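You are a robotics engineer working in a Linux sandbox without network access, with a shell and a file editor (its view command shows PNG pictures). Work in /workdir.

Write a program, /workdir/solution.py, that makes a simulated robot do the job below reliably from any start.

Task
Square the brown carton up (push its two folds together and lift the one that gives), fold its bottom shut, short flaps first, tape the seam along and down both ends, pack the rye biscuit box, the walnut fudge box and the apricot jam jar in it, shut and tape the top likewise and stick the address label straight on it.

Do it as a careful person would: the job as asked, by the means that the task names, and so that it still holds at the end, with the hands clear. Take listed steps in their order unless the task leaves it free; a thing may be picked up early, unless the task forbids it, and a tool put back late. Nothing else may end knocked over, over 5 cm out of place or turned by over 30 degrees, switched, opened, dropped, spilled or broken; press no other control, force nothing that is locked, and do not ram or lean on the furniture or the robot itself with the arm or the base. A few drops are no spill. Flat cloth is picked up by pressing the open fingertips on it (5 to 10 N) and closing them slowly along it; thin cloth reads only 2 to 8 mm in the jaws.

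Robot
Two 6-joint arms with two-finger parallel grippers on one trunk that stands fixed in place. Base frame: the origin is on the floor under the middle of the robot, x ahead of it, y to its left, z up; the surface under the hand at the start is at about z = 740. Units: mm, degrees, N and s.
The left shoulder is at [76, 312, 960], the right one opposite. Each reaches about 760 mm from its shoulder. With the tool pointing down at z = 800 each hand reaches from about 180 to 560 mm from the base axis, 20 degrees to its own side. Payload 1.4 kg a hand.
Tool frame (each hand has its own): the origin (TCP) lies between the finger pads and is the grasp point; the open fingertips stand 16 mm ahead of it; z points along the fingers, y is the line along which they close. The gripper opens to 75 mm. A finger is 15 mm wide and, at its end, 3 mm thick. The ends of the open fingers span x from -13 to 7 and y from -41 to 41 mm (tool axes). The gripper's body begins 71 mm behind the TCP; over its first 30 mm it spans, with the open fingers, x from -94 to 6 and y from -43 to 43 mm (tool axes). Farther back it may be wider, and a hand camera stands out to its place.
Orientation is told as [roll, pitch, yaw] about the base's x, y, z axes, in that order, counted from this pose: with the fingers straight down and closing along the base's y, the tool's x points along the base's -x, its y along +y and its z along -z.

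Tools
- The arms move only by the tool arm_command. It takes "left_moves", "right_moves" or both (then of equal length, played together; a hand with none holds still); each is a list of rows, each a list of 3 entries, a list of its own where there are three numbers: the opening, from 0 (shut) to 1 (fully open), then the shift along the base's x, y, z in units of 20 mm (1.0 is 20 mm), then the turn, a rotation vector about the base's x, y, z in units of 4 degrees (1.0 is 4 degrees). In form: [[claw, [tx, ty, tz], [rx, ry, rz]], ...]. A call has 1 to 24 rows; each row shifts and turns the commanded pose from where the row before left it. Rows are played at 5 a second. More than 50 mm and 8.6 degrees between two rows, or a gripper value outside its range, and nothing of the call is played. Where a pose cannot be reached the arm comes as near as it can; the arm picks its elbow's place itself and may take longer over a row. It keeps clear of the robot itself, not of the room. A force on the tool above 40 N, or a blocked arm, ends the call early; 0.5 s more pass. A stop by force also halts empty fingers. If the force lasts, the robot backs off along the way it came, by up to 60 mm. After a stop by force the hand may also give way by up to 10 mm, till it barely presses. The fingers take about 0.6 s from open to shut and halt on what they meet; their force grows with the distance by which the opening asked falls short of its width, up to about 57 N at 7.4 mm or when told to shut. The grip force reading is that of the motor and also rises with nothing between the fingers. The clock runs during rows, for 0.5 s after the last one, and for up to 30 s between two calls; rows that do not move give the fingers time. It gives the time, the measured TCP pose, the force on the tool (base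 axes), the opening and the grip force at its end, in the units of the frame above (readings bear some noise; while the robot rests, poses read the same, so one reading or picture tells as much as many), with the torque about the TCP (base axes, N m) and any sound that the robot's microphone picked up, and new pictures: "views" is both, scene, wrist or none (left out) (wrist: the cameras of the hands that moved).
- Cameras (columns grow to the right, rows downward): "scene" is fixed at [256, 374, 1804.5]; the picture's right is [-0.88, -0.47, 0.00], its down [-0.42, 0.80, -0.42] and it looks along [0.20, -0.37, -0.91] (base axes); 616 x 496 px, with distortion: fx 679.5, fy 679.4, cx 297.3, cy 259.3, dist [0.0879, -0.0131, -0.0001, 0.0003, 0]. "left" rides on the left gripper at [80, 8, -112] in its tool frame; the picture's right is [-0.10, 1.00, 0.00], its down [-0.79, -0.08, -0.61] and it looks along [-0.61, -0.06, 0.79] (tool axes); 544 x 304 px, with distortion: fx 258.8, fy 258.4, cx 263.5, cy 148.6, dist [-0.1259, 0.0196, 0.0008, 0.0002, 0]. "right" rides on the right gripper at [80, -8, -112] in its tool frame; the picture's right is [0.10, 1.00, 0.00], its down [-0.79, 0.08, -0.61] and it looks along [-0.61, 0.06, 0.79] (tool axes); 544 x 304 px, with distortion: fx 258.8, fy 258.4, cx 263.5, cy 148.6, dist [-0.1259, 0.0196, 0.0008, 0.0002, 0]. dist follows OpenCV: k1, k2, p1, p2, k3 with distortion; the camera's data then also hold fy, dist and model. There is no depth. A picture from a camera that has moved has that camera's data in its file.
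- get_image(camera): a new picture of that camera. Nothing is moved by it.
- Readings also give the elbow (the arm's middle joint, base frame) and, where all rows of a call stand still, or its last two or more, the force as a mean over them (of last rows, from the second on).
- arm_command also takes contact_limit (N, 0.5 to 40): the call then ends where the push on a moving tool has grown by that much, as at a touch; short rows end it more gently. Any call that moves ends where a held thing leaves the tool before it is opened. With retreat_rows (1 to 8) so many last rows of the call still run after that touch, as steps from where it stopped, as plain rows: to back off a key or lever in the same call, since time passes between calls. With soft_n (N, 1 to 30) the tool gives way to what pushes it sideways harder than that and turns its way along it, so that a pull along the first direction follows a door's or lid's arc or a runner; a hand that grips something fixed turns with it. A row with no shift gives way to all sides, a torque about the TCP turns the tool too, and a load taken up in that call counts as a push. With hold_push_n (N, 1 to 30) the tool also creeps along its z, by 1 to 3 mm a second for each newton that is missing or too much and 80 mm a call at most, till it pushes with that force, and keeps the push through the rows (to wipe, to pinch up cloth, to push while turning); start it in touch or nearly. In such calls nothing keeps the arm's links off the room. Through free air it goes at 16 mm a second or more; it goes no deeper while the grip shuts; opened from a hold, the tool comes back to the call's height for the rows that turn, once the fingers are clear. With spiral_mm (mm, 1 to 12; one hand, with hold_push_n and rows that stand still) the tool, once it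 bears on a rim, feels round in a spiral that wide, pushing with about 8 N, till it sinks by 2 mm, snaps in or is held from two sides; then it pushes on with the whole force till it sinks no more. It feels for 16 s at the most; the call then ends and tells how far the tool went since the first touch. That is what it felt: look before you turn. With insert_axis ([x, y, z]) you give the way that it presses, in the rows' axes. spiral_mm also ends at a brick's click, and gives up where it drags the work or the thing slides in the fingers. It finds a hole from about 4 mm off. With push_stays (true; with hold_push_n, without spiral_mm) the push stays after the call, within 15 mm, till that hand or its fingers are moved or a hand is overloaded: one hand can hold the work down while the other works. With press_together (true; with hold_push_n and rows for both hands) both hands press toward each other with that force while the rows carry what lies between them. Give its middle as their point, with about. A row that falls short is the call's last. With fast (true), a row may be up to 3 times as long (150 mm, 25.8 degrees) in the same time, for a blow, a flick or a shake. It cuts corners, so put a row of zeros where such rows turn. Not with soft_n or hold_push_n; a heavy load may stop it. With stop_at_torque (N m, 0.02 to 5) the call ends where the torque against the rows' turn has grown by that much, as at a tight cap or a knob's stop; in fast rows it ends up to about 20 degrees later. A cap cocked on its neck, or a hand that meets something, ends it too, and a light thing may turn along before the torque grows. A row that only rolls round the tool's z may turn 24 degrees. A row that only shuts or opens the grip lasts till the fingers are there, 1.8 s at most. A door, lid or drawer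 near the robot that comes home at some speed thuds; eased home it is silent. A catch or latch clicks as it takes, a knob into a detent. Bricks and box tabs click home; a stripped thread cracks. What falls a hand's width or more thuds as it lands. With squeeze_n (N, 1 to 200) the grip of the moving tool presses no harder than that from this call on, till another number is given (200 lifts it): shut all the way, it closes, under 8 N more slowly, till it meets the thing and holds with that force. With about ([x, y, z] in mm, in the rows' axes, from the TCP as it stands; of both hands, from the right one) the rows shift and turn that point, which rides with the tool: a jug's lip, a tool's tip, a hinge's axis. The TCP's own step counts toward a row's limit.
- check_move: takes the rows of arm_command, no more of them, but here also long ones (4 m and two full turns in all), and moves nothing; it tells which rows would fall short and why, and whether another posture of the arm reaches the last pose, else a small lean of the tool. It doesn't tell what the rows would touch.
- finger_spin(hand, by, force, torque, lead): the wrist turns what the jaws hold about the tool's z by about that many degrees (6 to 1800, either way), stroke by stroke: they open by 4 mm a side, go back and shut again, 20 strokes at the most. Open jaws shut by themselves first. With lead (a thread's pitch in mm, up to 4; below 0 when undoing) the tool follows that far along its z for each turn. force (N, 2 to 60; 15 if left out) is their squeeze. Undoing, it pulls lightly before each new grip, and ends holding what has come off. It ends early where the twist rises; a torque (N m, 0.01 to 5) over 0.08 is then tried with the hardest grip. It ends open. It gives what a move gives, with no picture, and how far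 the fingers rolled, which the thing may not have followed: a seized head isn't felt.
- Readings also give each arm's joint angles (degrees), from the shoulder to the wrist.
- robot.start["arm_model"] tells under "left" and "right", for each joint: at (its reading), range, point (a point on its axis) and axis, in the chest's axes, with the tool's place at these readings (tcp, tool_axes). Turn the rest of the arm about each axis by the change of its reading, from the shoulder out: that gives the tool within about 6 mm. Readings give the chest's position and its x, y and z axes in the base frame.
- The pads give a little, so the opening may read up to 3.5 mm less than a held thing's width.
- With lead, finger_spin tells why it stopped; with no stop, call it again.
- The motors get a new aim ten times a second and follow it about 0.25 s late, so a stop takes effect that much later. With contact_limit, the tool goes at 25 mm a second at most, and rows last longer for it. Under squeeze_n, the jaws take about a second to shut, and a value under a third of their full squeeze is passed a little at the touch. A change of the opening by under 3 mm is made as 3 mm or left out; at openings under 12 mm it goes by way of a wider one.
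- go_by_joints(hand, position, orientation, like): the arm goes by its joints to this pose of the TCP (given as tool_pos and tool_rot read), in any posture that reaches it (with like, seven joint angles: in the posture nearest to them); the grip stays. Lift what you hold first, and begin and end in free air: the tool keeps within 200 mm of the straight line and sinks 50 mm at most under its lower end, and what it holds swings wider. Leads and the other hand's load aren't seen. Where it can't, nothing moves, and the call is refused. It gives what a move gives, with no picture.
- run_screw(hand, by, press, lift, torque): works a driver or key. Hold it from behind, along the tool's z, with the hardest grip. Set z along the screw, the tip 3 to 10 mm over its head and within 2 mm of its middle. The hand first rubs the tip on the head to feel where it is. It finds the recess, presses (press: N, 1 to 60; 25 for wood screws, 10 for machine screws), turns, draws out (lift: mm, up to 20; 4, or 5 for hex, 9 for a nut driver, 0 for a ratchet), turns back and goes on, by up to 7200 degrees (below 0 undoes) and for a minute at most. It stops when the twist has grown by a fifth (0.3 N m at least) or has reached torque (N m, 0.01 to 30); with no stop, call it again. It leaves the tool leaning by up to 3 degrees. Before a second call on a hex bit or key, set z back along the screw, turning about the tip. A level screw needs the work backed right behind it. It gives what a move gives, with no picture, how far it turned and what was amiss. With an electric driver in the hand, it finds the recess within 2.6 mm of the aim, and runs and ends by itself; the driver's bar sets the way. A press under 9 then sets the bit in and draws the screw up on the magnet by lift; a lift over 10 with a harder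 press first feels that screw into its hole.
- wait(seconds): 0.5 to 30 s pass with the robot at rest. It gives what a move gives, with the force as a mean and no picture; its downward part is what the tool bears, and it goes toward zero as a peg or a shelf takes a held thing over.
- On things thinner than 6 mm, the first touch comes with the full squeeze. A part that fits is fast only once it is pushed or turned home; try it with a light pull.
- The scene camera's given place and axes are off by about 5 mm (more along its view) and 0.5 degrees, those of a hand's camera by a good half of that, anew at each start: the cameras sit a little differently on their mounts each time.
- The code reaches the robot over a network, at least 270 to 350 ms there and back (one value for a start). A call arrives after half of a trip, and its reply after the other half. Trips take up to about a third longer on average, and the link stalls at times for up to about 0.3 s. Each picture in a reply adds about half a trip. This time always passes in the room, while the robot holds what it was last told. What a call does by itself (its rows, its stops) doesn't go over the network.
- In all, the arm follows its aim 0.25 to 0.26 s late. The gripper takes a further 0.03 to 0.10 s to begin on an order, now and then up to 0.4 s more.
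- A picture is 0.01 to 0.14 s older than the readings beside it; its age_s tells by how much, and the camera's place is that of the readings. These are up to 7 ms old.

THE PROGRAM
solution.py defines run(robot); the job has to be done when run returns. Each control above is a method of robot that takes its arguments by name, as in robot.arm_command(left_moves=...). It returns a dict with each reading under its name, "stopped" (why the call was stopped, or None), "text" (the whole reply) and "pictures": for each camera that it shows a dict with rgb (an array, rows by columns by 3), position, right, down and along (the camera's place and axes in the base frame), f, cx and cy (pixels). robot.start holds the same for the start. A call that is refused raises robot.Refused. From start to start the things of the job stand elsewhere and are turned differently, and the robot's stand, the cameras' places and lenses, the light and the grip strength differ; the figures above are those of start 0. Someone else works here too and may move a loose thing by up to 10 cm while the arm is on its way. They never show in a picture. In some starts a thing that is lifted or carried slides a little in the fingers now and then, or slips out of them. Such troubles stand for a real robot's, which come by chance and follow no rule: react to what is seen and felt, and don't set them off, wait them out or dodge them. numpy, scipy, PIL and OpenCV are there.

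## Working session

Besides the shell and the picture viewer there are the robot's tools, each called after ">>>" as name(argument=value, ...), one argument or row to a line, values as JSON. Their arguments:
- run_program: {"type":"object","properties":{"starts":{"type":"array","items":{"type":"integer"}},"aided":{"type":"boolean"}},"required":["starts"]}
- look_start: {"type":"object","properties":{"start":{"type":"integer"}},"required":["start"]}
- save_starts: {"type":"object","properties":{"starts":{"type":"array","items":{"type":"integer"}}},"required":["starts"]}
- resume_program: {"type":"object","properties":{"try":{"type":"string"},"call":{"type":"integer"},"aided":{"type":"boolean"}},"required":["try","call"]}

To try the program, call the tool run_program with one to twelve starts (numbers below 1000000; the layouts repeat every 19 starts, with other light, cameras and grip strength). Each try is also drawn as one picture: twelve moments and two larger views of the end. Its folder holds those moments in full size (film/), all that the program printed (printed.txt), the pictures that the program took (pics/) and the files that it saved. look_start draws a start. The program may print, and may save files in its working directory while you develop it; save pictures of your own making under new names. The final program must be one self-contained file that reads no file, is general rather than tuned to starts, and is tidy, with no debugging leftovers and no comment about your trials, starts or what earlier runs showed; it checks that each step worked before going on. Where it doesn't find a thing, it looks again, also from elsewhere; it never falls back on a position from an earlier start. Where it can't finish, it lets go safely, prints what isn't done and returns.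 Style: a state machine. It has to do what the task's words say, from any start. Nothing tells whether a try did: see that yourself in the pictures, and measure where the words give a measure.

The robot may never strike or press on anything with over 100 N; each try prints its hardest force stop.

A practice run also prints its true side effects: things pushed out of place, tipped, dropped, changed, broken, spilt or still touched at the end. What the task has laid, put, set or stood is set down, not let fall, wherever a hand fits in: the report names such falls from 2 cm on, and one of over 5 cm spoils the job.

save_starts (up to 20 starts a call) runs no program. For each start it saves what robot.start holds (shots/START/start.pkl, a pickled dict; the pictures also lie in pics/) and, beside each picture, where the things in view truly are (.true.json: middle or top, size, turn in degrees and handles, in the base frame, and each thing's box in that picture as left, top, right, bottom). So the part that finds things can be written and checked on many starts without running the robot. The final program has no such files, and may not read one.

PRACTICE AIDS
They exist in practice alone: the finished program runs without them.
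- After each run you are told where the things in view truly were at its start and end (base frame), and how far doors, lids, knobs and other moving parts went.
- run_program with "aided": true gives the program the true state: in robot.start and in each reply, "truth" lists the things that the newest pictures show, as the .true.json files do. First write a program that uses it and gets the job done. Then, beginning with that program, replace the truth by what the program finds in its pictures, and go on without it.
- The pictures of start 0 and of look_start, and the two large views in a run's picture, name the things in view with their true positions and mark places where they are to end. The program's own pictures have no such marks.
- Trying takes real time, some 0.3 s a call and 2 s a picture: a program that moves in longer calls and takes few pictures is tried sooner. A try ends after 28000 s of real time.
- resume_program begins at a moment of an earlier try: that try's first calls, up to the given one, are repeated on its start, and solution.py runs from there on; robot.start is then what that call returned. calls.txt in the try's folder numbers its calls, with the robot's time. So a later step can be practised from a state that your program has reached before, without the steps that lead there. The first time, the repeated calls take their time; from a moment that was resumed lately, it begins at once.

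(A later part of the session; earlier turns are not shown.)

```bash
cd /workdir; sed -n 1,600p src/d_job.py
```

```text
# ---------------------------------------------------------------- the job

THINGS = ('flat carton', 'feeder', 'gun', RYE, FUDGE, JAR)
CARTONS = ('flat carton', 'lying carton', 'bottom', 'top')
UNKNOWN = [block((400, 0, 780), (600, 1400, 80)), block((700, 0, 900), (300, 900, 400))]
# Where a hand's camera looks from and at, counted from the things on its side, and the roll of its wrist.
VIEWS = (((60, 60, 330), (0, 50, 0), 0), ((-130, 110, 300), (20, 0, 0), 80), ((90, -110, 280), (0, 0, 0), -50),
         ((-60, -100, 300), (0, 40, 0), -90), ((30, 90, 260), (-20, -90, 0), 60), ((110, 20, 250), (-20, -20, 0), 0))
# The same in the base frame, for the left hand, as long as a thing is missing.
FURTHER_VIEWS = (((400, 450, 1060), (430, 460, 740)), ((330, 80, 1080), (650, -30, 820)), ((300, 340, 1050), (320, 360, 740)),
                 ((470, 330, 1050), (540, 340, 740)), ((370, 530, 1050), (430, 570, 740)))
# The heights at which the left and the right fingers meet the folds, try by try.
FOLD_HEIGHTS = ((3.2, 7.6), (3.2, 9), (4.4, 7.6), (3.2, 6.2), (4.4, 9.3), (2.6, 5))
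SCOOP_DIPS = (42, 50)
SLIDES = range(0, 151, 30)
# The roller's place along the seam and over it, the gun's lean, and its push along the seam and upward.
TAPE_START = ((-116, -48, 12, 9, 1), (-116, -30, 12, 9, 1), (-116, -5, 12, 9, 2), (-116, 12, 12, 7, 3), (-112, 23, 10, 3, 1),
              (-103, 21, 8, 2), (-96, 14, 6, 2, -7), (-55, 14, 5, 2, -8), (-15, 14, 5, 2, -8))
TAPE_END = ((20, 14, 15, 1, -7), (55, 14, 30, 1, -7), (85, 14, 45, 1, -6), (104, 14, 54, 1, -6),
            (118, 12, 57, 0, -5), (131, 2, 59), (131, -10, 59), (116, -16, 59, -7), (116, -36, 59, -7))
TAPE_CUT = ((116, -56, 59, -7), (116, -56, 48, -6), (116, -56, 38, -5), (117, -56, 30, -5))
# The left hand's way into the carton for each of the goods: along the seam, across it, height, dip and lean.
WAYS_IN = {name: [(s, across * part, z, dip, lean * part) for s, z, dip, part in (
    (-5, 985, 72, 0), (-5, 950, 78, 0), (-8, 900, 80, .3), (-12, 860, 80, .6), (-16, 820, 80, 1), (-16, 780, 80, 1))]
    for name, across, lean in ((RYE, 34, 12), (FUDGE, -30, -12))}
WAYS_IN[JAR] = [(-40, 0, 975, 60), (-42, 0, 930, 60), (-60, 0, 905, 60), (-62, 0, 860, 59), (-62, 0, 820, 55), (-62, 0, 779, 54)]


TASKS = ('square the carton up', 'fold and tape the bottom', *(f'pack the {name}' for name in GOODS),
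         'fold and tape the top', 'put the tape gun back', 'stick the label on')
# Where the job takes up again when a state has failed, if not with that same state.
RETRY = {**dict.fromkeys(('make_room', 'square', 'overbend', 'stand_up', 'place_carton', 'true_up', 'spread', 'fold_short',
                          'fold_long', 'refold', 'hold_flaps', 'check_seam', 'turn_over'), 'find_carton'),
         'tape': 'regrip_gun', 'lay_label': 'find_label'}
MOST_FAILURES = 4


class Job:
    """Each state is a method that does one step, checks it, and gives the next state or raises Trouble."""

    def __init__(self, robot):
        self.arms = Arms(robot)
        self.world = World(self.arms)
        self.state, self.failed, self.end = 'survey', None, 'bottom'
        self.todo, self.tries = list(TASKS), Counter()
        self.scene = View('scene', robot.start['pictures']['scene'], {}, [])
        self.parks = {hand: self.choose_park(hand) for hand in HANDS}
        self.leaflet, self.place, self.settled = None, None, False
        self.gun_home, self.gun_rest, self.taped, self.picked_at = None, None, False, None

    def run(self):
        while self.state != 'done':
            self.step()
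        print('Not done: ' + '; '.join(self.todo) if self.todo else 'The parcel is packed, taped and labelled.')

    def step(self):
        try:
            self.state = getattr(self, self.state)()
        except (Trouble, self.arms.robot.Refused) as trouble:
            print(f'{self.state}: {trouble}')
            self.tries['failed', self.state, self.end] += 1
            self.failed, self.state = self.state, 'done' if self.state == 'stop' else 'recover'

    def tick(self, task):
        self.todo = [each for each in self.todo if each != task]

    # ------------------------------------------------------------ moving and looking

    def travel(self, hand, pose, *but, **options):
        self.arms.travel(hand, pose, self.world.blocks(*but), **options)

    def choose_park(self, hand):
        """A place at the side from which the arm hides little from the scene camera."""
        side = SIDE[hand]
        rays = np.array([(x, y, TABLE) for x in range(250, 700, 50) for y in range(-450, 451, 50)]) - self.scene.eye
        parks = [Pose(vec(x, y * side, 955), rot(Z, yaw * side) @ DOWN, 1)
                 for x, y, yaw in ((270, 520, 45), (200, 560, 60), (110, 580, 80), (20, 580, 98))]
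        return min(parks, key=lambda park: (self.scene.cast(rays, arm_blocks(hand, park, 10))[0] >= 0).sum())

    def park(self, *hands):
        for hand in hands:
            if norm(self.arms.goal(hand).p - self.parks[hand].p) > 30:
                self.travel(hand, self.parks[hand])

    def viewpoint(self, hand, eye, target, wrist=0, grip=1):
        """A free pose that shows the target from about there, with the wrist rolled about as asked."""
        best, blocks = (-np.inf, None), self.world.blocks()
        for share in (0, .2, .4, .7):
            poses = [looking(hand, eye + (vec(380, 260 * SIDE[hand], 1050) - eye) * share, target, roll)
                     for roll in range(0, 360, 15)]
            q, spare = map(np.array, zip(*(solve(hand, pose.p, pose.R) for pose in poses)))
            free = (spare > 3) & (self.arms.clearance(hand, q, grip, blocks).min(1) > 25)
            score = np.where(free, -np.abs(q[:, 5] - wrist) - 75 * share, -np.inf)
            if score.max() > best[0]:
                best = (score.max(), poses[score.argmax()]._replace(grip=grip))
        return best[1]

    def view_from(self, hand, eye, target, wrist=0):
        pose = self.viewpoint(hand, eye, target, wrist)
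        if pose is not None:
            self.travel(hand, pose)
        return self.world.shoot(hand)

    def look(self, name, spread, views):
        """Finds a thing again that has shifted by about the spread, or else farther.

        Gives the share of its edges that shows there, or 0 if that is too little.
        """
        world = self.world
        start, before = world.belief(), world[name]
        best = (0, 0, start, False)
        for width, first in product((1, 2, None), range(len(views))):
            if best[3]:
                break
            world.believe(start)
            if width:
                world.loosen(name, np.multiply(spread, width))
            elif not world.locate(views[first], name, np.maximum(spread, np.resize((9, 9, 5, 0, 0, 0, 0, 0), len(spread)))):
                continue
            for view in views[first + (not width):] + views[:first]:
                world.observe(view, [name])
            found, count = world.count_edges(name, views)
            score = (found - .2 * count) * (1 if width else .85)
            if score > best[0] and found > .3 * count:
                likely = not width or (np.abs(world[name] - before) < 2 * width * np.add(spread, .3))[:3].all()
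                best = (score, found / count, world.belief(), likely and found > .42 * count)
        world.believe(best[2])
        return best[1]

    def check_there(self, name, *hands):
        """Makes sure that nobody has moved a thing while the hands were on their way."""
        world, views = self.world, self.shots('scene', *hands)
        before, place, spread = world.belief(), world[name], np.full(len(world[name]), 2)
        world.loosen(name, spread)
        found, count = world.count_edges(name, views)
        if found < .35 * count - 3 and not (self.look(name, spread, views) and norm((world[name] - place)[:2]) < 12):
            raise Trouble(f'the {name} is not where it was')
        world.believe(before)

    def tell_carton(self, guesses, views):
        """Takes the one of the guesses (name, state, spread) that shows best, and gives the state that follows."""
        world = self.world
        start, best = world.belief(), (0, None, None)
        for name, state, spread in guesses:
            world.forget(*CARTONS)
            world.put(name, state, 1)
            share = self.look(name, spread, views)
            if share > best[0] and not (name == 'lying carton' and world[name][3] < 14):
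                best = (share, name, world[name])
            world.believe(start)
        world.forget(*CARTONS)
        _, name, state = best
        if name is None:
            raise Trouble('the carton is not to be seen')
        world.put(name, state, 1)
        if name == 'lying carton':
            return 'overbend' if state[3] < 70 else 'stand_up'
        if name == 'flat carton':
            return 'make_room'
        self.end = name
        return 'turn_over' if name == 'bottom' and TASKS[1] not in self.todo else 'place_carton'

    def shots(self, *cameras):
        return [self.world.shoot(camera) for camera in cameras]

    def look_at_goods(self, name):
        """Looks for one of the goods again, with the left hand from above and with the scene camera."""
        middle = vec(*self.world[name][:2], TABLE + 20)
        for eye in ((-70, 40, 270), (40, -60, 300), (-110, 120, 250)):
            if self.look(name, (12, 12, 8), [self.view_from('left', middle + eye, middle), self.world.shoot('scene')]):
                return self.world[name]
        raise Trouble(f'the {name} is not to be seen')

    def look_at_flat(self, spread):
        if not self.look('flat carton', spread, self.shots('scene', *HANDS)):
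            raise Trouble('the flat carton is not to be seen')

    def table_edge(self):
        return self.leaflet[0] - 375

    def rim(self):
        return Rim(self.end, *self.world[self.end][:4])

    # ------------------------------------------------------------ survey

    def search_view(self, view):
        world = self.world
        known = list(world.things)
        if known:
            world.observe(view, known)
        for name in THINGS:
            if name not in known:
                world.locate(view, name, (20, 20, 8))
        world.aim(view)
        if self.leaflet is None:
            self.leaflet = next(iter(search(view, 'leaflet')), None)
        world.fixed = UNKNOWN[1:] if self.leaflet is None else standing(LEAFLET)(*self.leaflet)

    def missing(self):
        return [name for name in THINGS if name not in self.world.things] + ['leaflet'] * (self.leaflet is None)

    def survey(self):
        """Finds the things, and the errors of the joints and cameras from how the views disagree."""
        world = self.world
        world.fixed = UNKNOWN
        self.park(*HANDS)
        world.fixed = []
        self.search_view(world.shoot('scene'))
        for hand, away in (('left', vec(0, 170, 0)), ('right', vec(50, -320, 0))):
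            middle = vec(*(world['flat carton'][:2] if 'flat carton' in world.things else (400, 80)), TABLE) + away
            mirror, fixed = vec(1, SIDE[hand], 1), world.fixed
            world.fixed = fixed + UNKNOWN[:1]
            views = [self.view_from(hand, middle + mirror * eye, middle + mirror * aim, wrist)
                     for eye, aim, wrist in VIEWS]
            self.park(hand)
            world.fixed = fixed
            world.measure_fingertips(hand, views)
            for view in views:
                self.search_view(view)
        for hand in HANDS[::-1]:
            for eye, aim in FURTHER_VIEWS:
                if self.missing():
                    self.search_view(self.view_from(hand, *vec(1, SIDE[hand], 1) * (eye, aim)))
            self.park(hand)
        if self.missing():
            raise Trouble('not found: ' + ', '.join(self.missing()))
        self.arms.offsets = {hand: world[hand] for hand in HANDS}
        return 'make_room'

    # ------------------------------------------------------------ squaring up and standing up

    def stance(self, steps, alongs=(-10, -25, -38, 5, 20, 35), pitches=(0, 10, 20, 30, 40, -10, -20), leans=(30,)):
        """The most room that the hands can have, where along the folds that is, and how they tilt for it."""
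        blocks = self.world.blocks('flat carton', 'lying carton')

        def best_tilt(along, hand):
            return max((room([{hand: step[hand]} for step in steps(along, (tilt, tilt)) if hand in step], blocks, enough=16)
                        - abs(tilt[0]) / 10 + (tilt[1] - 30) * .8, tilt) for tilt in product(pitches, leans))

        plans = []
        for along in alongs:
            spare, tilts = zip(*(best_tilt(along, hand) for hand in HANDS))
            plans.append((min(spare) - abs(along + 5) / 12, along, tilts))
        return max(plans)

    def squeezing_stance(self, place, **options):
        def steps(*stance):
            sleeve = Sleeve(*place, *stance)
            return [sleeve.beside(7, (3, 4)), sleeve.squeezed(9, 28, (3, 8)), sleeve.squeezed(90, 4, (3, 8))]

        return self.stance(steps, **options)

    def sliding_room(self, place, shift):
        """The room for bending the carton over and for taking its flap, once it is slid to the right by so much."""
        blocks = self.world.blocks('flat carton', 'lying carton') + [PLATFORM]
        at = place + heading(place[2]) * shift
        clear = min(distances(scatter(lying_carton(*at, angle, 0)), blocks).min() for angle in (85, 135))
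        if clear < -10:
            return clear - 6
        scoop = max(room([{'right': pose} for pose in scooping(upper_hinge(*at, 89), at[2] + 90, dip)[1::4]], blocks)
                    for dip in SCOOP_DIPS)
        return min(clear - 4, scoop)

    def later_room(self, place):
        return max(self.sliding_room(place, shift) for shift in SLIDES)

    def roomier_place(self, place):
        """Where the flat carton can be drawn to have more room beside its folds."""
        blocks = self.world.blocks('flat carton')

        def clear(x, y, yaw):
            points = scatter(MODELS['flat carton'](x, y, yaw))
            folds = x + min(cos(yaw) * u for u in (-101, 251))
            return min(distances(points, blocks).min(), points[:, 0].min() - 150, folds - self.table_edge() - 50)

        def merit(goal):
            if min(clear(*at) for at in np.linspace(place, goal, 5)) < min(clear(*place) - 2, 6):
                return -np.inf
            near_flap = goal[0] + 100 * cos(goal[2]) + 145 * sin(goal[2])
            spare, cost = min(13, near_flap - 175), norm((goal - place) / (30, 30, 12))
            if spare - cost > best[0]:
                spare = min(spare, self.squeezing_stance(goal, alongs=(-35, -5, 30), pitches=(0, 25))[0])
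            if spare - cost > best[0]:
                spare = min(spare, self.later_room(goal) + 4)
            return spare - cost

        best = (-np.inf, tuple(place))
        best = max((merit(goal), tuple(goal)) for goal in (place, place if self.place is None else self.place))
< truncated lines 291-330 >
...f.check_there('flat carton', *HANDS)
        arms.together([way[0].pressing(0), way[0].pressing(0, press)], step=6)
        arms.together([sleeve.pressing(0, drag) for sleeve in way], step=8, swing=3, learn=1)
        arms.trim = {hand: trim * (1, 1, 0) for hand, trim in arms.trim.items()}
        arms.together([way[-1].pressing(0, drag)], step=8)
        arms.untrim()
        arms.together([way[-1].pressing(0, press), way[-1].pressing(0), way[-1].pressing(90)], step=12)
        world.put('flat carton', goal, 1)
        self.look_at_flat((15, 15, 5))
        return 'make_room'

    def feel_table(self, sleeve):
        """Sets the fingertips on the table beside the folds, and learns its height from that."""
        arms = self.arms
        for hand, pose in sleeve.beside(9, (-14, -14)).items():
            for _ in range(3):
                touched = arms.move(**{hand: pose}, step=1.3, contact_limit=7)
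                arms.shift(hand, arms.goal(hand).R[:, 2] * 3, step=1.5, rest=2)
                if not touched or arms.force(hand)[2] > 4:
                    break
            if touched:
                self.world.touch_table(hand)
            arms.shift(hand, Z * 8)
        self.world.settle()
        self.settled = True

    def fold_gives(self, sleeve, heights):
        """Pushes the folds together and lifts the right one; they come nearer if it gives."""
        arms, low = self.arms, (4, 4.5)

        def misses(poses):
            return {hand: poses[hand].aim - arms.pose(hand).p for hand in HANDS}

        def span_after(*steps):
            arms.together([sleeve.squeezed(*step, heights) for step in steps], step=7, swing=3)
            return norm(np.subtract(*(pose.p + pose.R @ vec(-3, 0, 16) for pose in map(arms.pose, HANDS))))

        arms.together([sleeve.beside(8, low)], step=6, learn=1)
        sleeve.floor += max(arms.force('left')[2] - 5, 0) / 5
        arms.together([sleeve.beside(-3, low), sleeve.squeezed(2, 5, low)], step=3)
        sleeve.felt = {hand: -miss @ sleeve.u for hand, miss in misses(sleeve.squeezed(2, 5, low)).items()}
        gives = False
        if max(map(abs, sleeve.felt.values())) < 14 and sleeve.felt['left'] - sleeve.felt['right'] < 16:
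            for _ in range(4):
                arms.together([sleeve.beside(7, heights), sleeve.beside(0, heights)], step=3.5, learn=.8)
                sleeve.floor += max(arms.force('left')[2] - 7, 0) / 7
                if all(abs(miss[2]) < .6 and abs(miss @ sleeve.u) < 1.5
                       for miss in misses(sleeve.beside(0, heights)).values()):
                    break
            if span_after((2, 6)) > 340:
                flat = span_after((3, 16))
                span_after((8, 21), (9, 24))
                gives = span_after((9, 29)) > flat - 25 and 6 < flat - span_after((14, 22), (22, 18), (32, 16)) < 45
        if not gives:
            arms.untrim()
            arms.together([{hand: Pose(arms.pose(hand).p - sleeve.u * SIDE[hand] * out + Z * up) for hand in HANDS}
                           for out, up in ((0, 1), (10, 4), (16, 30))], step=8)
        return gives

    def square(self):
        """Pushes the folds together and lifts the right one, which gives."""
        arms, world = self.arms, self.world
        before = world['flat carton']
        spare, *stance = self.squeezing_stance(before, leans=(30, 24))
        if spare < -8:
            raise Trouble('there is no room beside the folds')
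        for hand, pose in Sleeve(*before, *stance).beside(9, (40, 40)).items():
            self.travel(hand, pose)
        self.look_at_flat((3, 3, 1))
        if norm(world['flat carton'] - before) > 10:
            return 'make_room'
        sleeve = Sleeve(*world['flat carton'], *stance)
        arms.together([sleeve.beside(9, (14, 16))], step=15, learn=.8)
        if not self.settled:
            self.feel_table(sleeve)
        place = world['flat carton']
        sleeve = Sleeve(*place, *stance)
        heights = FOLD_HEIGHTS[self.tries['squeezed'] % len(FOLD_HEIGHTS)]
        self.tries['squeezed'] += 1
        if self.fold_gives(sleeve, heights):
            arms.together([sleeve.squeezed(angle, np.interp(angle, (40, 90), (15, 4)), heights)
                           for angle in range(40, 91, 10)], step=7)
            arms.together([sleeve.squeezed(angle, 0, heights) for angle in range(90, 29, -10)], step=12)
            arms.move(right=[sleeve.finger('right', 250, 85), sleeve.finger('right', 245, 135)], step=15)
        following = self.tell_carton([('flat carton', place, (12, 12, 5)), ('lying carton', (*place, 30, 0), (8, 8, 3, 8, 1))],
                                     self.shots('scene', *HANDS))
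        if following == 'make_room' and self.tries['squeezed'] >= 2 * len(FOLD_HEIGHTS):
            raise Trouble('the carton stayed flat')
        return following

    def overbend(self):
        """Bends the walls over beyond upright so that they stay up, first sliding the carton off the goods."""
        arms, world = self.arms, self.world
        place, start = world['lying carton'][:3], world['lying carton'][3]

        def plan(shift):
            def steps(*stance):
                sleeve = Sleeve(*place, *stance)
                return [sleeve.opened(start, 0), sleeve.opened(90, 0), sleeve.opened(90, shift),
                        {'right': sleeve.astride(135, shift, 8)}]

            spare, *stance = self.stance(steps, (-30, 0, 30), (0, 15, 30, -15), (30, 18))
            return min(spare, self.sliding_room(place, shift)) - abs(shift - np.clip(place[1] + 60, 0, 150)) / 25, shift, stance

        _, shift, stance = max(map(plan, SLIDES))
        sleeve = Sleeve(*place, *stance)
        out = min(25, 152 - 150 * cos(start))
        ready = {'left': sleeve.finger('left', -110, 10), 'right': sleeve.astride(start, 0, -35, out)}
        for hand, pose in ready.items():
            if norm(arms.goal(hand).p - pose.p) > 90 or arms.goal(hand).p[2] < pose.p[2] - 25:
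                self.travel(hand, pose._replace(p=pose.p + Z * 30))
        arms.together([ready], step=15, learn=.8)
        arms.move(right=sleeve.astride(start, 0, 10, out), step=8)
        arms.together([sleeve.opened(angle, 0) for angle in np.linspace(start, 90, 9)], step=8)
        arms.move(right=sleeve.astride(90, 0, 9), step=5)
        if arms.pose('right').p[2] - arms.goal('right').p[2] < 3:
            arms.move(right=[sleeve.astride(angle, 0) for angle in np.linspace(90, start, 6)] + [sleeve.astride(start, 0, -60)], step=12)
            raise Trouble('the fold slipped from the fingers')
        arms.together([sleeve.opened(90, 0), sleeve.opened(90, shift)], step=10)
        arms.move(right=[sleeve.astride(100, shift), sleeve.astride(100, shift, 8)], step=6)
        place = place + sleeve.u * shift
        world.put('lying carton', (*place, 100, 0), 1)
        arms.move(left=[sleeve.finger('left', shift - 145, 28), sleeve.finger('left', shift - 175, 90)], step=15)
        self.park('left')
        arms.move(right=[sleeve.astride(angle, shift, 8) for angle in range(100, 136, 5)], step=8)
        arms.wait(8)
        arms.move(right=[sleeve.astride(angle, shift, press) for angle, press in (
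            (135, 0), (125, -3), (115, -6), (105, -10), (95, -18), (85, -35), (85, -60))], step=9)
        world.put('lying carton', (*place, 89, 0), 1)
        return 'stand_up'

    def work_steps(self, rim):
        """The poses at which folding and taping that end come nearest to limits: without the gun, and with it."""
        folding = [rim.spreading(40, 64, 4), rim.folding_near(0, 24), rim.folding_far(0, 12), rim.folding_far(90),
                   {'left': rim.on_creased(94), 'right': rim.fork(-8, 0, 10)}, {'left': rim.pinch_left(-8, .6, 50)},
                   {'left': rim.pinch_left(48), 'right': rim.fork(-8, 0, 10)}, {'left': rim.on_left(14, 12)},
                   {'left': rim.on_left(90, 2, 24), 'right': rim.on_right(-12, 25)}, {'right': rim.on_right(90, force=13)}]
        if rim.end == 'top':
            folding += [{'left': rim.inside(*way[0])} for way in WAYS_IN.values()]
        taping = [{'left': rim.holding(2, 18), 'right': rim.taping(-130, -50, 12)}]
        taping += [{'left': rim.holding_aside(3, 14), 'right': rim.taping(*step)}
                   for step in TAPE_END[2::3] + TAPE_CUT[-1:]]
        return folding, taping

    def choose_place(self, end):
        """Where on the table the carton leaves the arms the most room with that end up."""
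        blocks = self.world.blocks('lying carton', 'bottom', 'top')

        def spare(place):
            rim = Rim(end, *place)
            feet = np.array([rim.at(s, o, 760 - RIM[end]) for s in (-105, -50, 0, 50, 105) for o in (-80, 0, 80)])
            least = min(distances(feet, blocks).min() - 6, rim.at(60, -45, 0)[0] - self.table_edge())
            if least > -5:
                folding, taping = self.work_steps(rim)
                least = min(least, room(taping, blocks, gun_balls()))
                least = min(least, room(folding, blocks) + 5)
            return least - norm((vec(*place) - (430, 25, 149)) / (20, 20, 2))

        place = max(product((410, 435, 460), (-10, 15, 40), (144, 150, 156)), key=spare)
        for by in ((12, 15, 3), (6, 8, 1.5)):
            place = max([place] + [place + sign * step for step in np.diag(by) for sign in (1, -1)], key=spare)
        return vec(*place)

    def stand_up(self):
        """Takes the carton by its upper bottom flap and stands it on its top flaps."""
        arms, world = self.arms, self.world
        x, y, yaw, _, _ = world['lying carton']
        middle = vec(x, y, 820)
        self.park('left')
        views = [self.view_from('right', middle + rot(Z, yaw + 90) @ vec(-190, -130, 220), middle)]
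        if not self.look('lying carton', (12, 12, 5, 12, 3), self.shots('scene') + views):
            raise Trouble('the carton is not to be seen')
        x, y, yaw, angle, _ = world['lying carton']
        if angle < 66:
            raise Trouble('the walls sank back')
        azimuth = yaw + 90
        hinge = upper_hinge(x, y, yaw, angle)
        blocks = world.blocks('lying carton')
        self.place = self.choose_place('bottom')
        rim = Rim('bottom', *self.place)
        dip = max(SCOOP_DIPS, key=lambda dip: room(
            [{'right': pose} for pose in scooping(hinge, azimuth, dip)], blocks, enough=10) - dip / 10)
        last = max((78, 70, 62, 54), key=lambda last: min(slack('right', rim.tipped(95, last)), 6) + last / 20)
        way = scooping(hinge, azimuth, dip)
        self.travel('right', way[0])
        self.check_there('lying carton', 'right')
        arms.move(right=way[1:3], step=10)
        arms.move(right=way[3:] + [way[-1]._replace(grip=0)], step=5, rest=3)
        if not 1 < arms.gap('right') < 8:
            raise Trouble('the flap is not in the fingers')
        lifted = flap_pinch(hinge + heading(azimuth) * 10 + Z * 25, azimuth, dip)
        arms.move(right=[lifted, rim.tipped(55, last, 12)], step=15, swing=4, learn=.7)
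        world.forget('lying carton')
        arms.move(right=[rim.tipped(tilt, last, lift) for tilt, lift in (
            (55, 4), (65, 3), (75, 2), (85, -1), (90, -7))], step=8, learn=0)
        arms.jaws('right', .6)
        arms.shift('right', -arms.goal('right').R[:, 2] * 55, step=15)
        world.put('bottom', (*self.place, angle - 90, 0, 0, (90 - last) * .4 - 4, 0), 1)
        return 'place_carton'

    def view_carton(self, spread):
        """Looks at the upright carton from the scene camera and with both hands."""
        rim = self.rim()
        target = rim.at(0, 0, -10)
        views = [self.view_from('right', rim.at(-40, -260, 170), target),
                 self.view_from('left', rim.at(230, 170, 170), target)]
        views = self.shots('scene') + views
        if not self.look(self.end, spread, views):
            raise Trouble('the carton is not to be seen')
        return views

    def place_carton(self):
        """Draws the carton by its left flap to the place that was chosen."""
        arms, world = self.arms, self.world
        self.view_carton((14, 14, 5, 4, 3, 3, 8, 3))
        self.tick(TASKS[0])
        self.tries['seen', self.end] += 1
        state = world[self.end]
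        off = state[:3] - self.place
        if min(state[4:6]) > 70 and min(state[6:]) > 30:
            return 'refold'
        if abs(state[3]) > 3.5 and self.end == 'bottom' and self.tries['trued'] < 3:
            return 'true_up'
        if norm(off[:2]) < 10 and abs(off[2]) < 2.5 or self.tries['drawn', self.end] >= 3:
            return 'turn_gun' if self.gun_home is None else 'spread'
        self.draw_carton()
        arms.jaws('left', .5)
        arms.move(left=self.rim().pinch_top(0, .5, 65), step=15)
        return 'place_carton'

    def draw_carton(self):
        arms, state = self.arms, self.world[self.end]
        self.tries['drawn', self.end] += 1
        rim, goal = self.rim(), Rim(self.end, *self.place, state[3])
        self.travel('left', rim.pinch_top(state[6], .6, 65))
        self.check_there(self.end, *HANDS)
        arms.move(left=rim.pinch_top(state[6], .6), step=10, learn=.7)
        arms.move(left=rim.pinch_top(state[6]), rest=3)
        arms.move(left=goal.pinch_top(0), step=8, swing=2.5, learn=1)
        arms.move(left=goal.pinch_top(0))
        self.world.put(self.end, (*self.place, *state[3:6], min(state[6], 3), state[7]), 1)

    def true_up(self):
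        """Takes both long flaps and shifts them against each other, so that the corners are square."""
        arms = self.arms
        self.tries['trued'] += 1
        self.draw_carton()
        self.tries['drawn', self.end] -= 1
        rim, state = self.rim(), self.world[self.end]
        goal = Rim(self.end, *self.place, -7 * np.sign(rim.skew))
        self.travel('right', rim.pinch_right(state[7], .7, 55))
        arms.move(right=rim.pinch_right(state[7] - 4, .7), step=10, learn=.7)
        arms.move(right=[rim.pinch_right(-14, .3), rim.pinch_right(-22)], step=4, rest=3)
        for _ in range(2):
            arms.move(left=goal.pinch_top(0), right=goal.pinch_right(-22), step=3, rest=2, learn=.8)
        arms.move(left=goal.pinch_top(0, .5), right=goal.pinch_right(-10, .6), rest=2)
        arms.move(left=goal.pinch_top(0, .5, 65), right=goal.pinch_right(-10, .6, 65), step=15)
        self.world.put(self.end, (*self.place, 0, *state[4:7], -6), 1)
        return 'place_carton'

    # ------------------------------------------------------------ folding

    def set_flaps(self, *angles):
        self.world.put(self.end, (*self.world[self.end][:4], *angles), 1)

    def spread(self):
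        """Bends the long flaps outward, so that the short ones pass between them."""
        arms, rim = self.arms, self.rim()
        near, far, left, right = self.world[self.end][4:]
        out = -12 - FLAP * sin(max(left, right, 0))
        for hand, pose in rim.spreading(out, 125).items():
```

```bash
cd /workdir; cat src/c_poses.py
```

```text
# ---------------------------------------------------------------- how the hands meet the things

LABEL_ASIDE = -38  # from the seam to the middle of the label


def touching(hand, point, R, force, grip=0, tip=None):
    """The pose that puts a point of the fingertips on that point and pushes there."""
    pose = Pose(point - R @ (tip_corner(R, force, grip) if tip is None else tip), R, grip)
    return pushing(hand, pose, (force, point))


def gun_grip(roller, axes, grip=0):
    """The right hand on the handle of the gun, with the hand's camera over the roll."""
    return Pose(roller + axes @ HANDLE, axes @ np.diag([1., -1, -1]) @ rot(Y, 8), grip)


def held_gun(hand):
    """The roller and the axes of the gun in a hand with that pose."""
    axes = hand.R @ gun_grip(np.zeros(3), np.eye(3)).R.T
    return hand.p - axes @ HANDLE, axes


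GUN_BALLS = np.array([(x, 33.5, 0, 17) for x in range(-283, -155, 20)] + [(0, 0, z, 14) for z in (-16, 0, 16)]
                     + [(-103.5 + 36 * cos(t), 58.5 + 36 * sin(t), z, 21) for t in range(0, 360, 45) for z in (-10, 10)]
                     + [(-30, 21, z, 16) for z in (-14, 14)])


def gun_balls():
    """Balls that cover the gun, in the axes of the hand that holds it."""
    grip = gun_grip(np.zeros(3), np.eye(3))
    return [(*((part[:3] - grip.p) @ grip.R), part[3]) for part in GUN_BALLS]


def lying_gun(place, lift=0):
    """The roller and the axes of the gun while it lies at that place."""
    axes = rot(Z, place[2])
    return vec(*place[:2], TABLE + 29 + lift) + axes @ ROLLER, axes


def gun_pinch(place, pitch, lift=0, grip=0):
    """The right hand on the handle the other way round, as it can reach it where the gun first lies."""
    roller, axes = lying_gun(place, lift)
    return Pose(roller + axes @ vec(-225, 33.5, -1), axes @ rot(Y, -pitch) @ DOWN, grip)


def gun_turning(start, end):
    """The places through which the gun goes as it turns about its roll."""
    def roll(yaw):
        return rot(Z, yaw) @ vec(38, 8, 0)

    return [place - roll(place[2]) for place in np.linspace(start + roll(start[2]), end + roll(end[2]), 7)]


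def goods_grip(name, place, swing, lean=0, lift=0, grip=1):
    """The left hand on one of the goods, swung by so much from its length; leaning off the robot, it takes the middle."""
    past, height, dip = (-5, 32, 54) if name == JAR else (GOODS[name][0] / 2 - 15, 28, 80)
    azimuth = place[2] + swing
    return Pose(vec(*place[:2], TABLE + height + lift) + heading(azimuth) * past * (not lean),
                rot(Y, lean) @ frame(heading(azimuth, dip), y=heading(azimuth + 90)), grip)


class Sleeve:
    """The carton while it lies: u runs from its left fold to the right one, v away from the robot."""

    def __init__(self, x, y, yaw, along=0, tilts=((0, 30), (0, 30))):
        self.u, self.v = heading(yaw), heading(yaw + 90)
        self.origin = vec(x, y, TABLE) + self.v * along
        self.upright = rot(Z, yaw + 90) @ DOWN
        self.pitch = {hand: rot(self.u, pitch) for hand, (pitch, _) in zip(HANDS, tilts)}
        self.lean = {hand: lean for hand, (_, lean) in zip(HANDS, tilts)}
        self.felt, self.floor = {hand: 0 for hand in HANDS}, 0

    def edge(self, hand, R):
        return vec(np.interp(R[2, 0], (-.1, .1), (7, -13)), -3 * SIDE[hand], 16)

    def finger(self, hand, u, z, force=0):
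        """The leading edge of a shut hand's fingertips at that place, pushing toward the other hand."""
        side = SIDE[hand]
        R = self.pitch[hand] @ rot(self.v, -side * self.lean[hand]) @ self.upright
        point = self.origin + self.u * (u + self.felt[hand]) + Z * (z + self.floor * (hand == 'left'))
        return touching(hand, point, R, side * force * self.u, 0, self.edge(hand, R))

    def beside(self, out, heights):
        return {hand: self.finger(hand, u - SIDE[hand] * out, z) for hand, u, z in zip(HANDS, (-101, 251), heights)}

    def squeezed(self, angle, force, heights):
        """Both folds pushed together, where their layers meet, while the right one rises."""
        return {'left': self.finger('left', -101 + .3 * force, heights[0], force),
                'right': self.finger('right', 101 + 150 * cos(angle) - .3 * force,
                                     heights[1] + 150 * sin(angle) - 5 - angle / 12, force)}

    def on_top(self, hand):
        u = -20 if hand == 'left' else 150
        return self.origin + self.u * u + Z * (10 + u / 100)

    def pressing(self, z, forces=None):
        """Both hands on top of the flat carton."""
        return {hand: touching(hand, self.on_top(hand) + Z * z,
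                               self.pitch[hand] @ rot(self.v, -SIDE[hand] * 12) @ self.upright,
                               forces[hand] if forces else -.01 * Z) for hand in HANDS}

    def astride(self, angle, shift, press=0, out=0):
        """The right hand's fingers on both sides of the raised fold."""
        R = rot(self.v, 24) @ self.pitch['right'] @ self.upright
        u = shift + out + 103 + 150 * cos(angle) - min(12 * cos(angle) / sin(angle), 5)
        tip = vec(np.interp(R[2, 0], (-.1, .1), (7, -13)), -22, 16)
        return Pose(self.origin + self.u * u + Z * (150 * sin(angle) - 11 - press) - R @ tip, R, 44 / OPENING)

    def opened(self, angle, shift):
        return {'left': self.finger('left', shift - 102, np.interp(angle, (40, 90), (7, 18)), 2),
                'right': self.astride(angle, shift, np.interp(angle, (40, 80), (8, 0)))}


def upper_hinge(x, y, yaw, angle):
    """The hinge of the lying carton's upper flap on the robot's side."""
    return vec(x, y, TABLE + 1 + 2 * WIDE * sin(angle)) + heading(yaw) * WIDE * cos(angle) - heading(yaw + 90) * 53


def flap_pinch(hinge, azimuth, angle, grip=0, reach=52):
    """The right hand on a flap that leans toward it, at that angle over the level."""
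    along = heading(azimuth, angle)
    return Pose(hinge - along * reach, frame(along, x=heading(azimuth - 90)), grip)


def scooping(hinge, azimuth, dip):
    """The right hand's lower finger gets under a level flap; then the fingers shut and bend it up between them."""
    R = flap_pinch(hinge, azimuth, dip).R

    def tip_at(finger, out, up, gap):
        tip = R[:, 2] * 16 + finger * heading(azimuth, dip - 90) * gap / 2
        return Pose(hinge - heading(azimuth) * out + Z * up - tip, R, gap / OPENING)

    return ([tip_at(-1, out, up, 64) for out, up in ((92, 35), (92, -14), (66, -24))]
            + [tip_at(1, 29, 11, 52), tip_at(1, 33, 3, 40)]
            + [tip_at(1, 36 * cos(t), 36 * sin(t), 39 * sin(dip - t) + 4) for t in np.linspace(0, dip, 5)])


def label_pinch(point, azimuth, dip, gap=0):
    """The tip of the right hand's lower finger at that point, under a label that runs along the azimuth."""
    R = frame(heading(azimuth, dip), x=heading(azimuth - 90)) @ rot(Y, -20)
    return Pose(point - R @ vec(-3, gap / 2, 16), R, gap / OPENING)


def peeling(x, y, yaw, dip):
    """The lower finger gets under the end that juts out of the feeder and lifts it; the upper one shuts on it."""
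    bar, azimuth = vec(x, y, TABLE) + rot(Z, yaw) @ (LABEL - Y * 29.5), yaw + 90
    return [label_pinch(bar - heading(azimuth) * out + Z * up, azimuth, dip, gap) for out, up, gap in (
        (55, 5, 40), (32, -14, 40), (10, -22, 40), (9, -6, 28), (8, 4, 16), (6, 9, 0), (0, 50, 0), (0, 110, 0))]


def crease(angle, reach):
    """The force that holds a flap at that angle."""
    return np.interp(angle, (0, 12, 100), (0, 340, 420)) / reach


class Rim:
    """The upright carton's upper end: s runs along the seam to the near end, o to the left, z up from the hinges."""

    def __init__(self, end, x, y, seam, skew=0):
        self.end, self.seam, self.skew = end, seam, skew
        self.middle, self.axes = vec(x, y, RIM[end]), seam_axes(seam)
        self.a, self.d = self.axes[:, 0], self.axes[:, 1]

    def at(self, s, o, z):
        return self.middle + self.axes @ vec(s, o, z)

    def way(self, s, o, z):
        return self.axes @ vec(s, o, z)

    def flap(self, name, angle, reach, along, gap):
        """A point on the outer face of a flap, and the direction that folds it."""
        across = self.way(sin(self.skew), cos(self.skew), 0)
        sign = 1 if name in ('near', 'left') else -1
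        if name in ('near', 'far'):
            hinge, out = self.at(sign * LONG, 0, -4) + across * along, sign * np.cross(Z, across)
        else:
            hinge, out = self.at(along, 0, 0) + sign * WIDE * across, sign * self.d
        normal = out * cos(angle) + Z * sin(angle)
        return hinge + (Z * cos(angle) - out * sin(angle)) * reach + normal * gap, -normal

    def from_near(self, dip, roll=0):
        return rot(self.a, roll) @ frame(heading(self.seam + 180, dip), y=self.d)

    def from_right(self, dip, roll=0):
        return rot(self.d, roll) @ frame(heading(self.seam - 90, dip), y=self.a)

    def tipped(self, tilt, last_angle, lift=0):
        """The right hand on the left flap while the carton is tilted on the lower edge of its right side."""
        hinge = self.at(0, 154 * sin(tilt) - 181 * cos(tilt) - WIDE, 181 * sin(tilt) + 154 * cos(tilt) - 182 + lift)
        return flap_pinch(hinge, self.seam - 90, np.interp(tilt, (55, 90), (70, last_angle)))

    def spreading(self, out, z, force=0):
        """Both hands inside, bearing outward on the long flaps."""
        left, right, half = self.from_near(58, 18), self.from_right(52), WIDE * cos(self.skew) + out
        along = WIDE * sin(self.skew)
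        return {'left': touching('left', self.at(15 + along, half, z), left, self.d * force, 0, vec(-3, 11, -12)),
                'right': touching('right', self.at(15 - along, -half, z), right, -self.d * force, 0, vec(7, 0, -12))}

    def on_near(self, angle, gap=0, effort=1):
        """The left hand's fingertips near the edge of the near flap."""
        point, way = self.flap('near', angle, 63, 0, gap)
        dip = np.interp(angle, (15, 45, 85), (40, 42, 46) if self.end == 'top' else (22, 32, 44))
        return touching('left', point, self.from_near(dip), way * (crease(angle, 63) * effort + .01))

    def on_creased(self, angle, gap=0):
        """The left hand on the near flap once it is creased, low enough to leave room for the right one."""
        point, way = self.flap('near', angle, 45, 8, gap)
        return touching('left', point, self.from_near(36), way * (6.5 * ramp(angle - 2 * gap, 50, 92) + .01))

    def behind_near(self, gap, z=-18, force=0):
        """The left hand's fingertips behind the near wall, just under its hinge."""
        R = self.from_near(40 if self.end == 'top' else 22)
        return touching('left', self.at(LONG + 2 + gap, 0, z), R, -self.a * (force + .01))

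    def on_far(self, angle, reach, along, gap=0, grip=1):
        """The far one of the right hand's open fingers on the far flap."""
        point, way = self.flap('far', angle, reach, along, gap)
        R = self.from_right(np.interp(angle, (0, 40, 90), (42, 50, 67)), np.interp(angle, (0, 60), (12, 20)))
        return touching('right', point, R, way * crease(angle, reach), grip, vec(7, -grip * OPENING / 2, 16))

    def folding_near(self, angle, gap=0):
        """The left hand folds the near flap; the right one backs the carton up, lower down on the far flap."""
        return {'left': self.on_near(angle, gap), 'right': self.on_far(9 * min(angle / 12, cos(angle)), 50, 0, gap)}

    def folding_far(self, angle, gap=0):
        """The right hand folds the far flap; the left one backs the carton up."""
        return {'left': self.behind_near(gap, force=crease(angle, 60) * cos(angle)),
                'right': self.on_far(angle, 60, np.interp(angle, (45, 90), (0, -32)), gap, .5)}

    def fork(self, z, roll=0, force=0):
        """The right hand's open fingers, one on each short flap."""
        R = self.from_right(70, roll)
        return pushing('right', Pose(self.at(-38.5, -36, z) - R @ vec(7, -38.5, 16), R, 1), (-Z * force, self.at(0, -36, z)))

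    def pinch_right(self, angle, grip=0, back=0):
        """The right hand's fingers round the upper edge of the right flap."""
        R = flap_pinch(self.middle, self.seam - 90, 66).R
        return Pose(self.flap('right', angle, 62, -15, 0)[0] - R[:, 2] * back, R, grip)

    def pinch_top(self, angle, grip=0, back=0):
        """The left hand's fingers round the upper edge of the left flap."""
        R = rot(self.a, -angle) @ self.from_near(58)
        return Pose(self.flap('left', angle, 64, 10, 0)[0] - R[:, 2] * back, R, grip)

    def pinch_left(self, angle, grip=0, back=0, lower=3):
        """The left hand's fingers round the near edge of the left flap."""
        bend = rot(self.a, -angle)
        R = bend @ self.from_near(42 if self.end == 'top' else 22)
        hinge = self.at(88 + WIDE * sin(self.skew), WIDE * cos(self.skew), -lower)
        return Pose(hinge + bend @ Z * 54 - R[:, 2] * back, R, grip)

    def on_left(self, angle, gap=0, force=0, reach=58, along=50):
        """The left hand's fingertips on the left flap, leaning out of the right hand's way."""
        point, way = self.flap('left', angle, reach, along, gap)
        return touching('left', point, frame(self.way(-.7, -.8, -1), x=self.a), way * (force + .01))

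    def on_right(self, angle, gap=0, force=None):
        """The right hand's fingertips on the right flap; if no force is given, with the one that creases it."""
        point, way = self.flap('right', angle, 60, np.interp(angle, (20, 45, 70, 90), (45, 30, 8, -5)), gap)
        R = self.from_right(np.interp(angle, (15, 45, 90), (18, 32, 56)), 15)
        force = crease(angle, 60) * np.interp(angle, (50, 90), (1, .7)) if force is None else force
        return touching('right', point, R, way * force, 0, tip_corner(R, way))

    def holding(self, z, force=0, o=0, grip=.8):
        """The left hand's open fingers, one on each long flap."""
        return touching('left', self.at(80, o, z), self.from_near(52), -Z * force, grip, vec(7, 0, 16))

    def holding_aside(self, gap, force=0):
        """The left hand on the left flap beside the tape."""
        return self.on_left(90, gap, force, 22, 20)

    def taping(self, s, z, lean, along=0, up=0, slip=np.zeros(3)):
        """The gun's roller at that place, its handle leaning toward the near end; slip is in the gun's axes."""
        roller, x = self.at(s, 0, z), -self.a * sin(lean) - Z * cos(lean)
        axes = np.column_stack([x, np.cross(x, self.d), -self.d])
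        return pushing('right', gun_grip(roller - axes @ slip, axes),
                       (self.way(along, 0, up), roller), (Z * 4.5, roller + axes @ vec(-120, 45, 0)))

    def on_label(self, s, gap=0, force=0, aside=0):
        """The left hand's fingertips on the label."""
        R = frame(self.way(-.25, -.8, -1), y=self.a)
        return touching('left', self.at(s, LABEL_ASIDE + aside, 2 + gap), R, -Z * (force + .01))

    def dabbing(self, s, aside=0):
        return [self.on_label(s, gap, force, aside) for gap, force in ((12, 0), (0, 2), (0, 8), (0, 8), (12, 0))]

    def between(self, s, z, gap=0, force=0, weight=0):
        """A fingertip of each hand on the long walls, so that the carton can swing between them."""
        axes = {'left': frame(self.way(-.58, -.66, -.48), y=self.way(0, 1, -.6)),
                'right': frame(self.way(.3, .8, -.5), y=self.a)}
        return {hand: touching(hand, self.at(s, SIDE[hand] * (WIDE + 2 + gap), z - self.middle[2]), R,
                               -SIDE[hand] * self.d * force + Z * weight, 0, tip_corner(R, -SIDE[hand] * self.d))
                for hand, R in axes.items()}

    def inside(self, s, o, z, dip, tilt=0):
        """The left hand over or in the carton, leaning so that its fingers point to the left."""
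        return Pose(self.at(s, o, z - self.middle[2]), self.from_near(dip, -tilt))
```

```bash
cd /workdir; sed -n 288,333p src/d_job.py
```

```text
        best = (-np.inf, tuple(place))
        best = max((merit(goal), tuple(goal)) for goal in (place, place if self.place is None else self.place))
        for spread, count in ((1, 200), (.4, 60), (.2, 30)):
            for goal in best[1] + self.arms.random.normal(size=(count, 3)) * (50, 35, 14) * spread:
                best = max(best, (merit(goal), tuple(goal)))
        return vec(*best[1])

    def clear_goods(self, poses, blocks):
        """Slides those of the goods away that would be too near to the left hand's poses or to the blocks."""
        middles, radii = balls('left', np.array([solve('left', pose.p, pose.R)[0] for pose in poses]), 0)
        for name in sorted(GOODS, key=lambda name: self.world[name][0]):
            def spare(place, name=name):
                own = MODELS[name](*place)
                return min((distances(middles, own) - radii).min(), distances(scatter(blocks), own).min()) - 8

            if spare(self.world[name]) < 4:
                self.shift_goods(name, spare)

    def make_room(self):
        """Draws the flat carton to where both hands fit beside its folds, with the goods out of the way."""
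        arms, world = self.arms, self.world
        place = world['flat carton']
        if self.tries['drawn', 'flat'] >= 5 or min(self.squeezing_stance(place)[0], self.later_room(place) + 3) > 8:
            return 'square'
        self.tries['drawn', 'flat'] += 1
        with world.without(*GOODS):
            self.place = goal = self.roomier_place(place)
            sleeve = Sleeve(*goal, *self.squeezing_stance(goal)[1:])
            slide = max(SLIDES, key=lambda shift: min(self.sliding_room(goal, shift), 10) + shift / 100)
        swept = [b for at in np.linspace(place, goal, 4)[1:] for b in MODELS['flat carton'](*at)]
        self.clear_goods([sleeve.finger('left', -112, z) for z in (3, 30)],
                         swept + lying_carton(*(goal + sleeve.u * slide), 135, 0))
        if norm(goal - place) < 8:
            return 'square'
        shifts = {hand: Sleeve(*goal).on_top(hand) - Sleeve(*place).on_top(hand) for hand in HANDS}
        press = {hand: -Z * (5 + 9 * norm(shifts[hand]) / max(map(norm, shifts.values()))) for hand in HANDS}
        drag = {hand: press[hand] + .5 * norm(press[hand]) * at_most(shifts[hand] / 10, 1) for hand in HANDS}
        stance = self.stance(lambda *stance: [Sleeve(*at, *stance).pressing(0, drag) for at in (place, goal)])[1:]
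        way = [Sleeve(*at, *stance) for at in np.linspace(place, goal, 5)]
        for hand, pose in way[0].pressing(30).items():
            self.travel(hand, pose)
        self.check_there('flat carton', *HANDS)
        arms.together([way[0].pressing(0), way[0].pressing(0, press)], step=6)
        arms.together([sleeve.pressing(0, drag) for sleeve in way], step=8, swing=3, learn=1)
        arms.trim = {hand: trim * (1, 1, 0) for hand, trim in arms.trim.items()}
```

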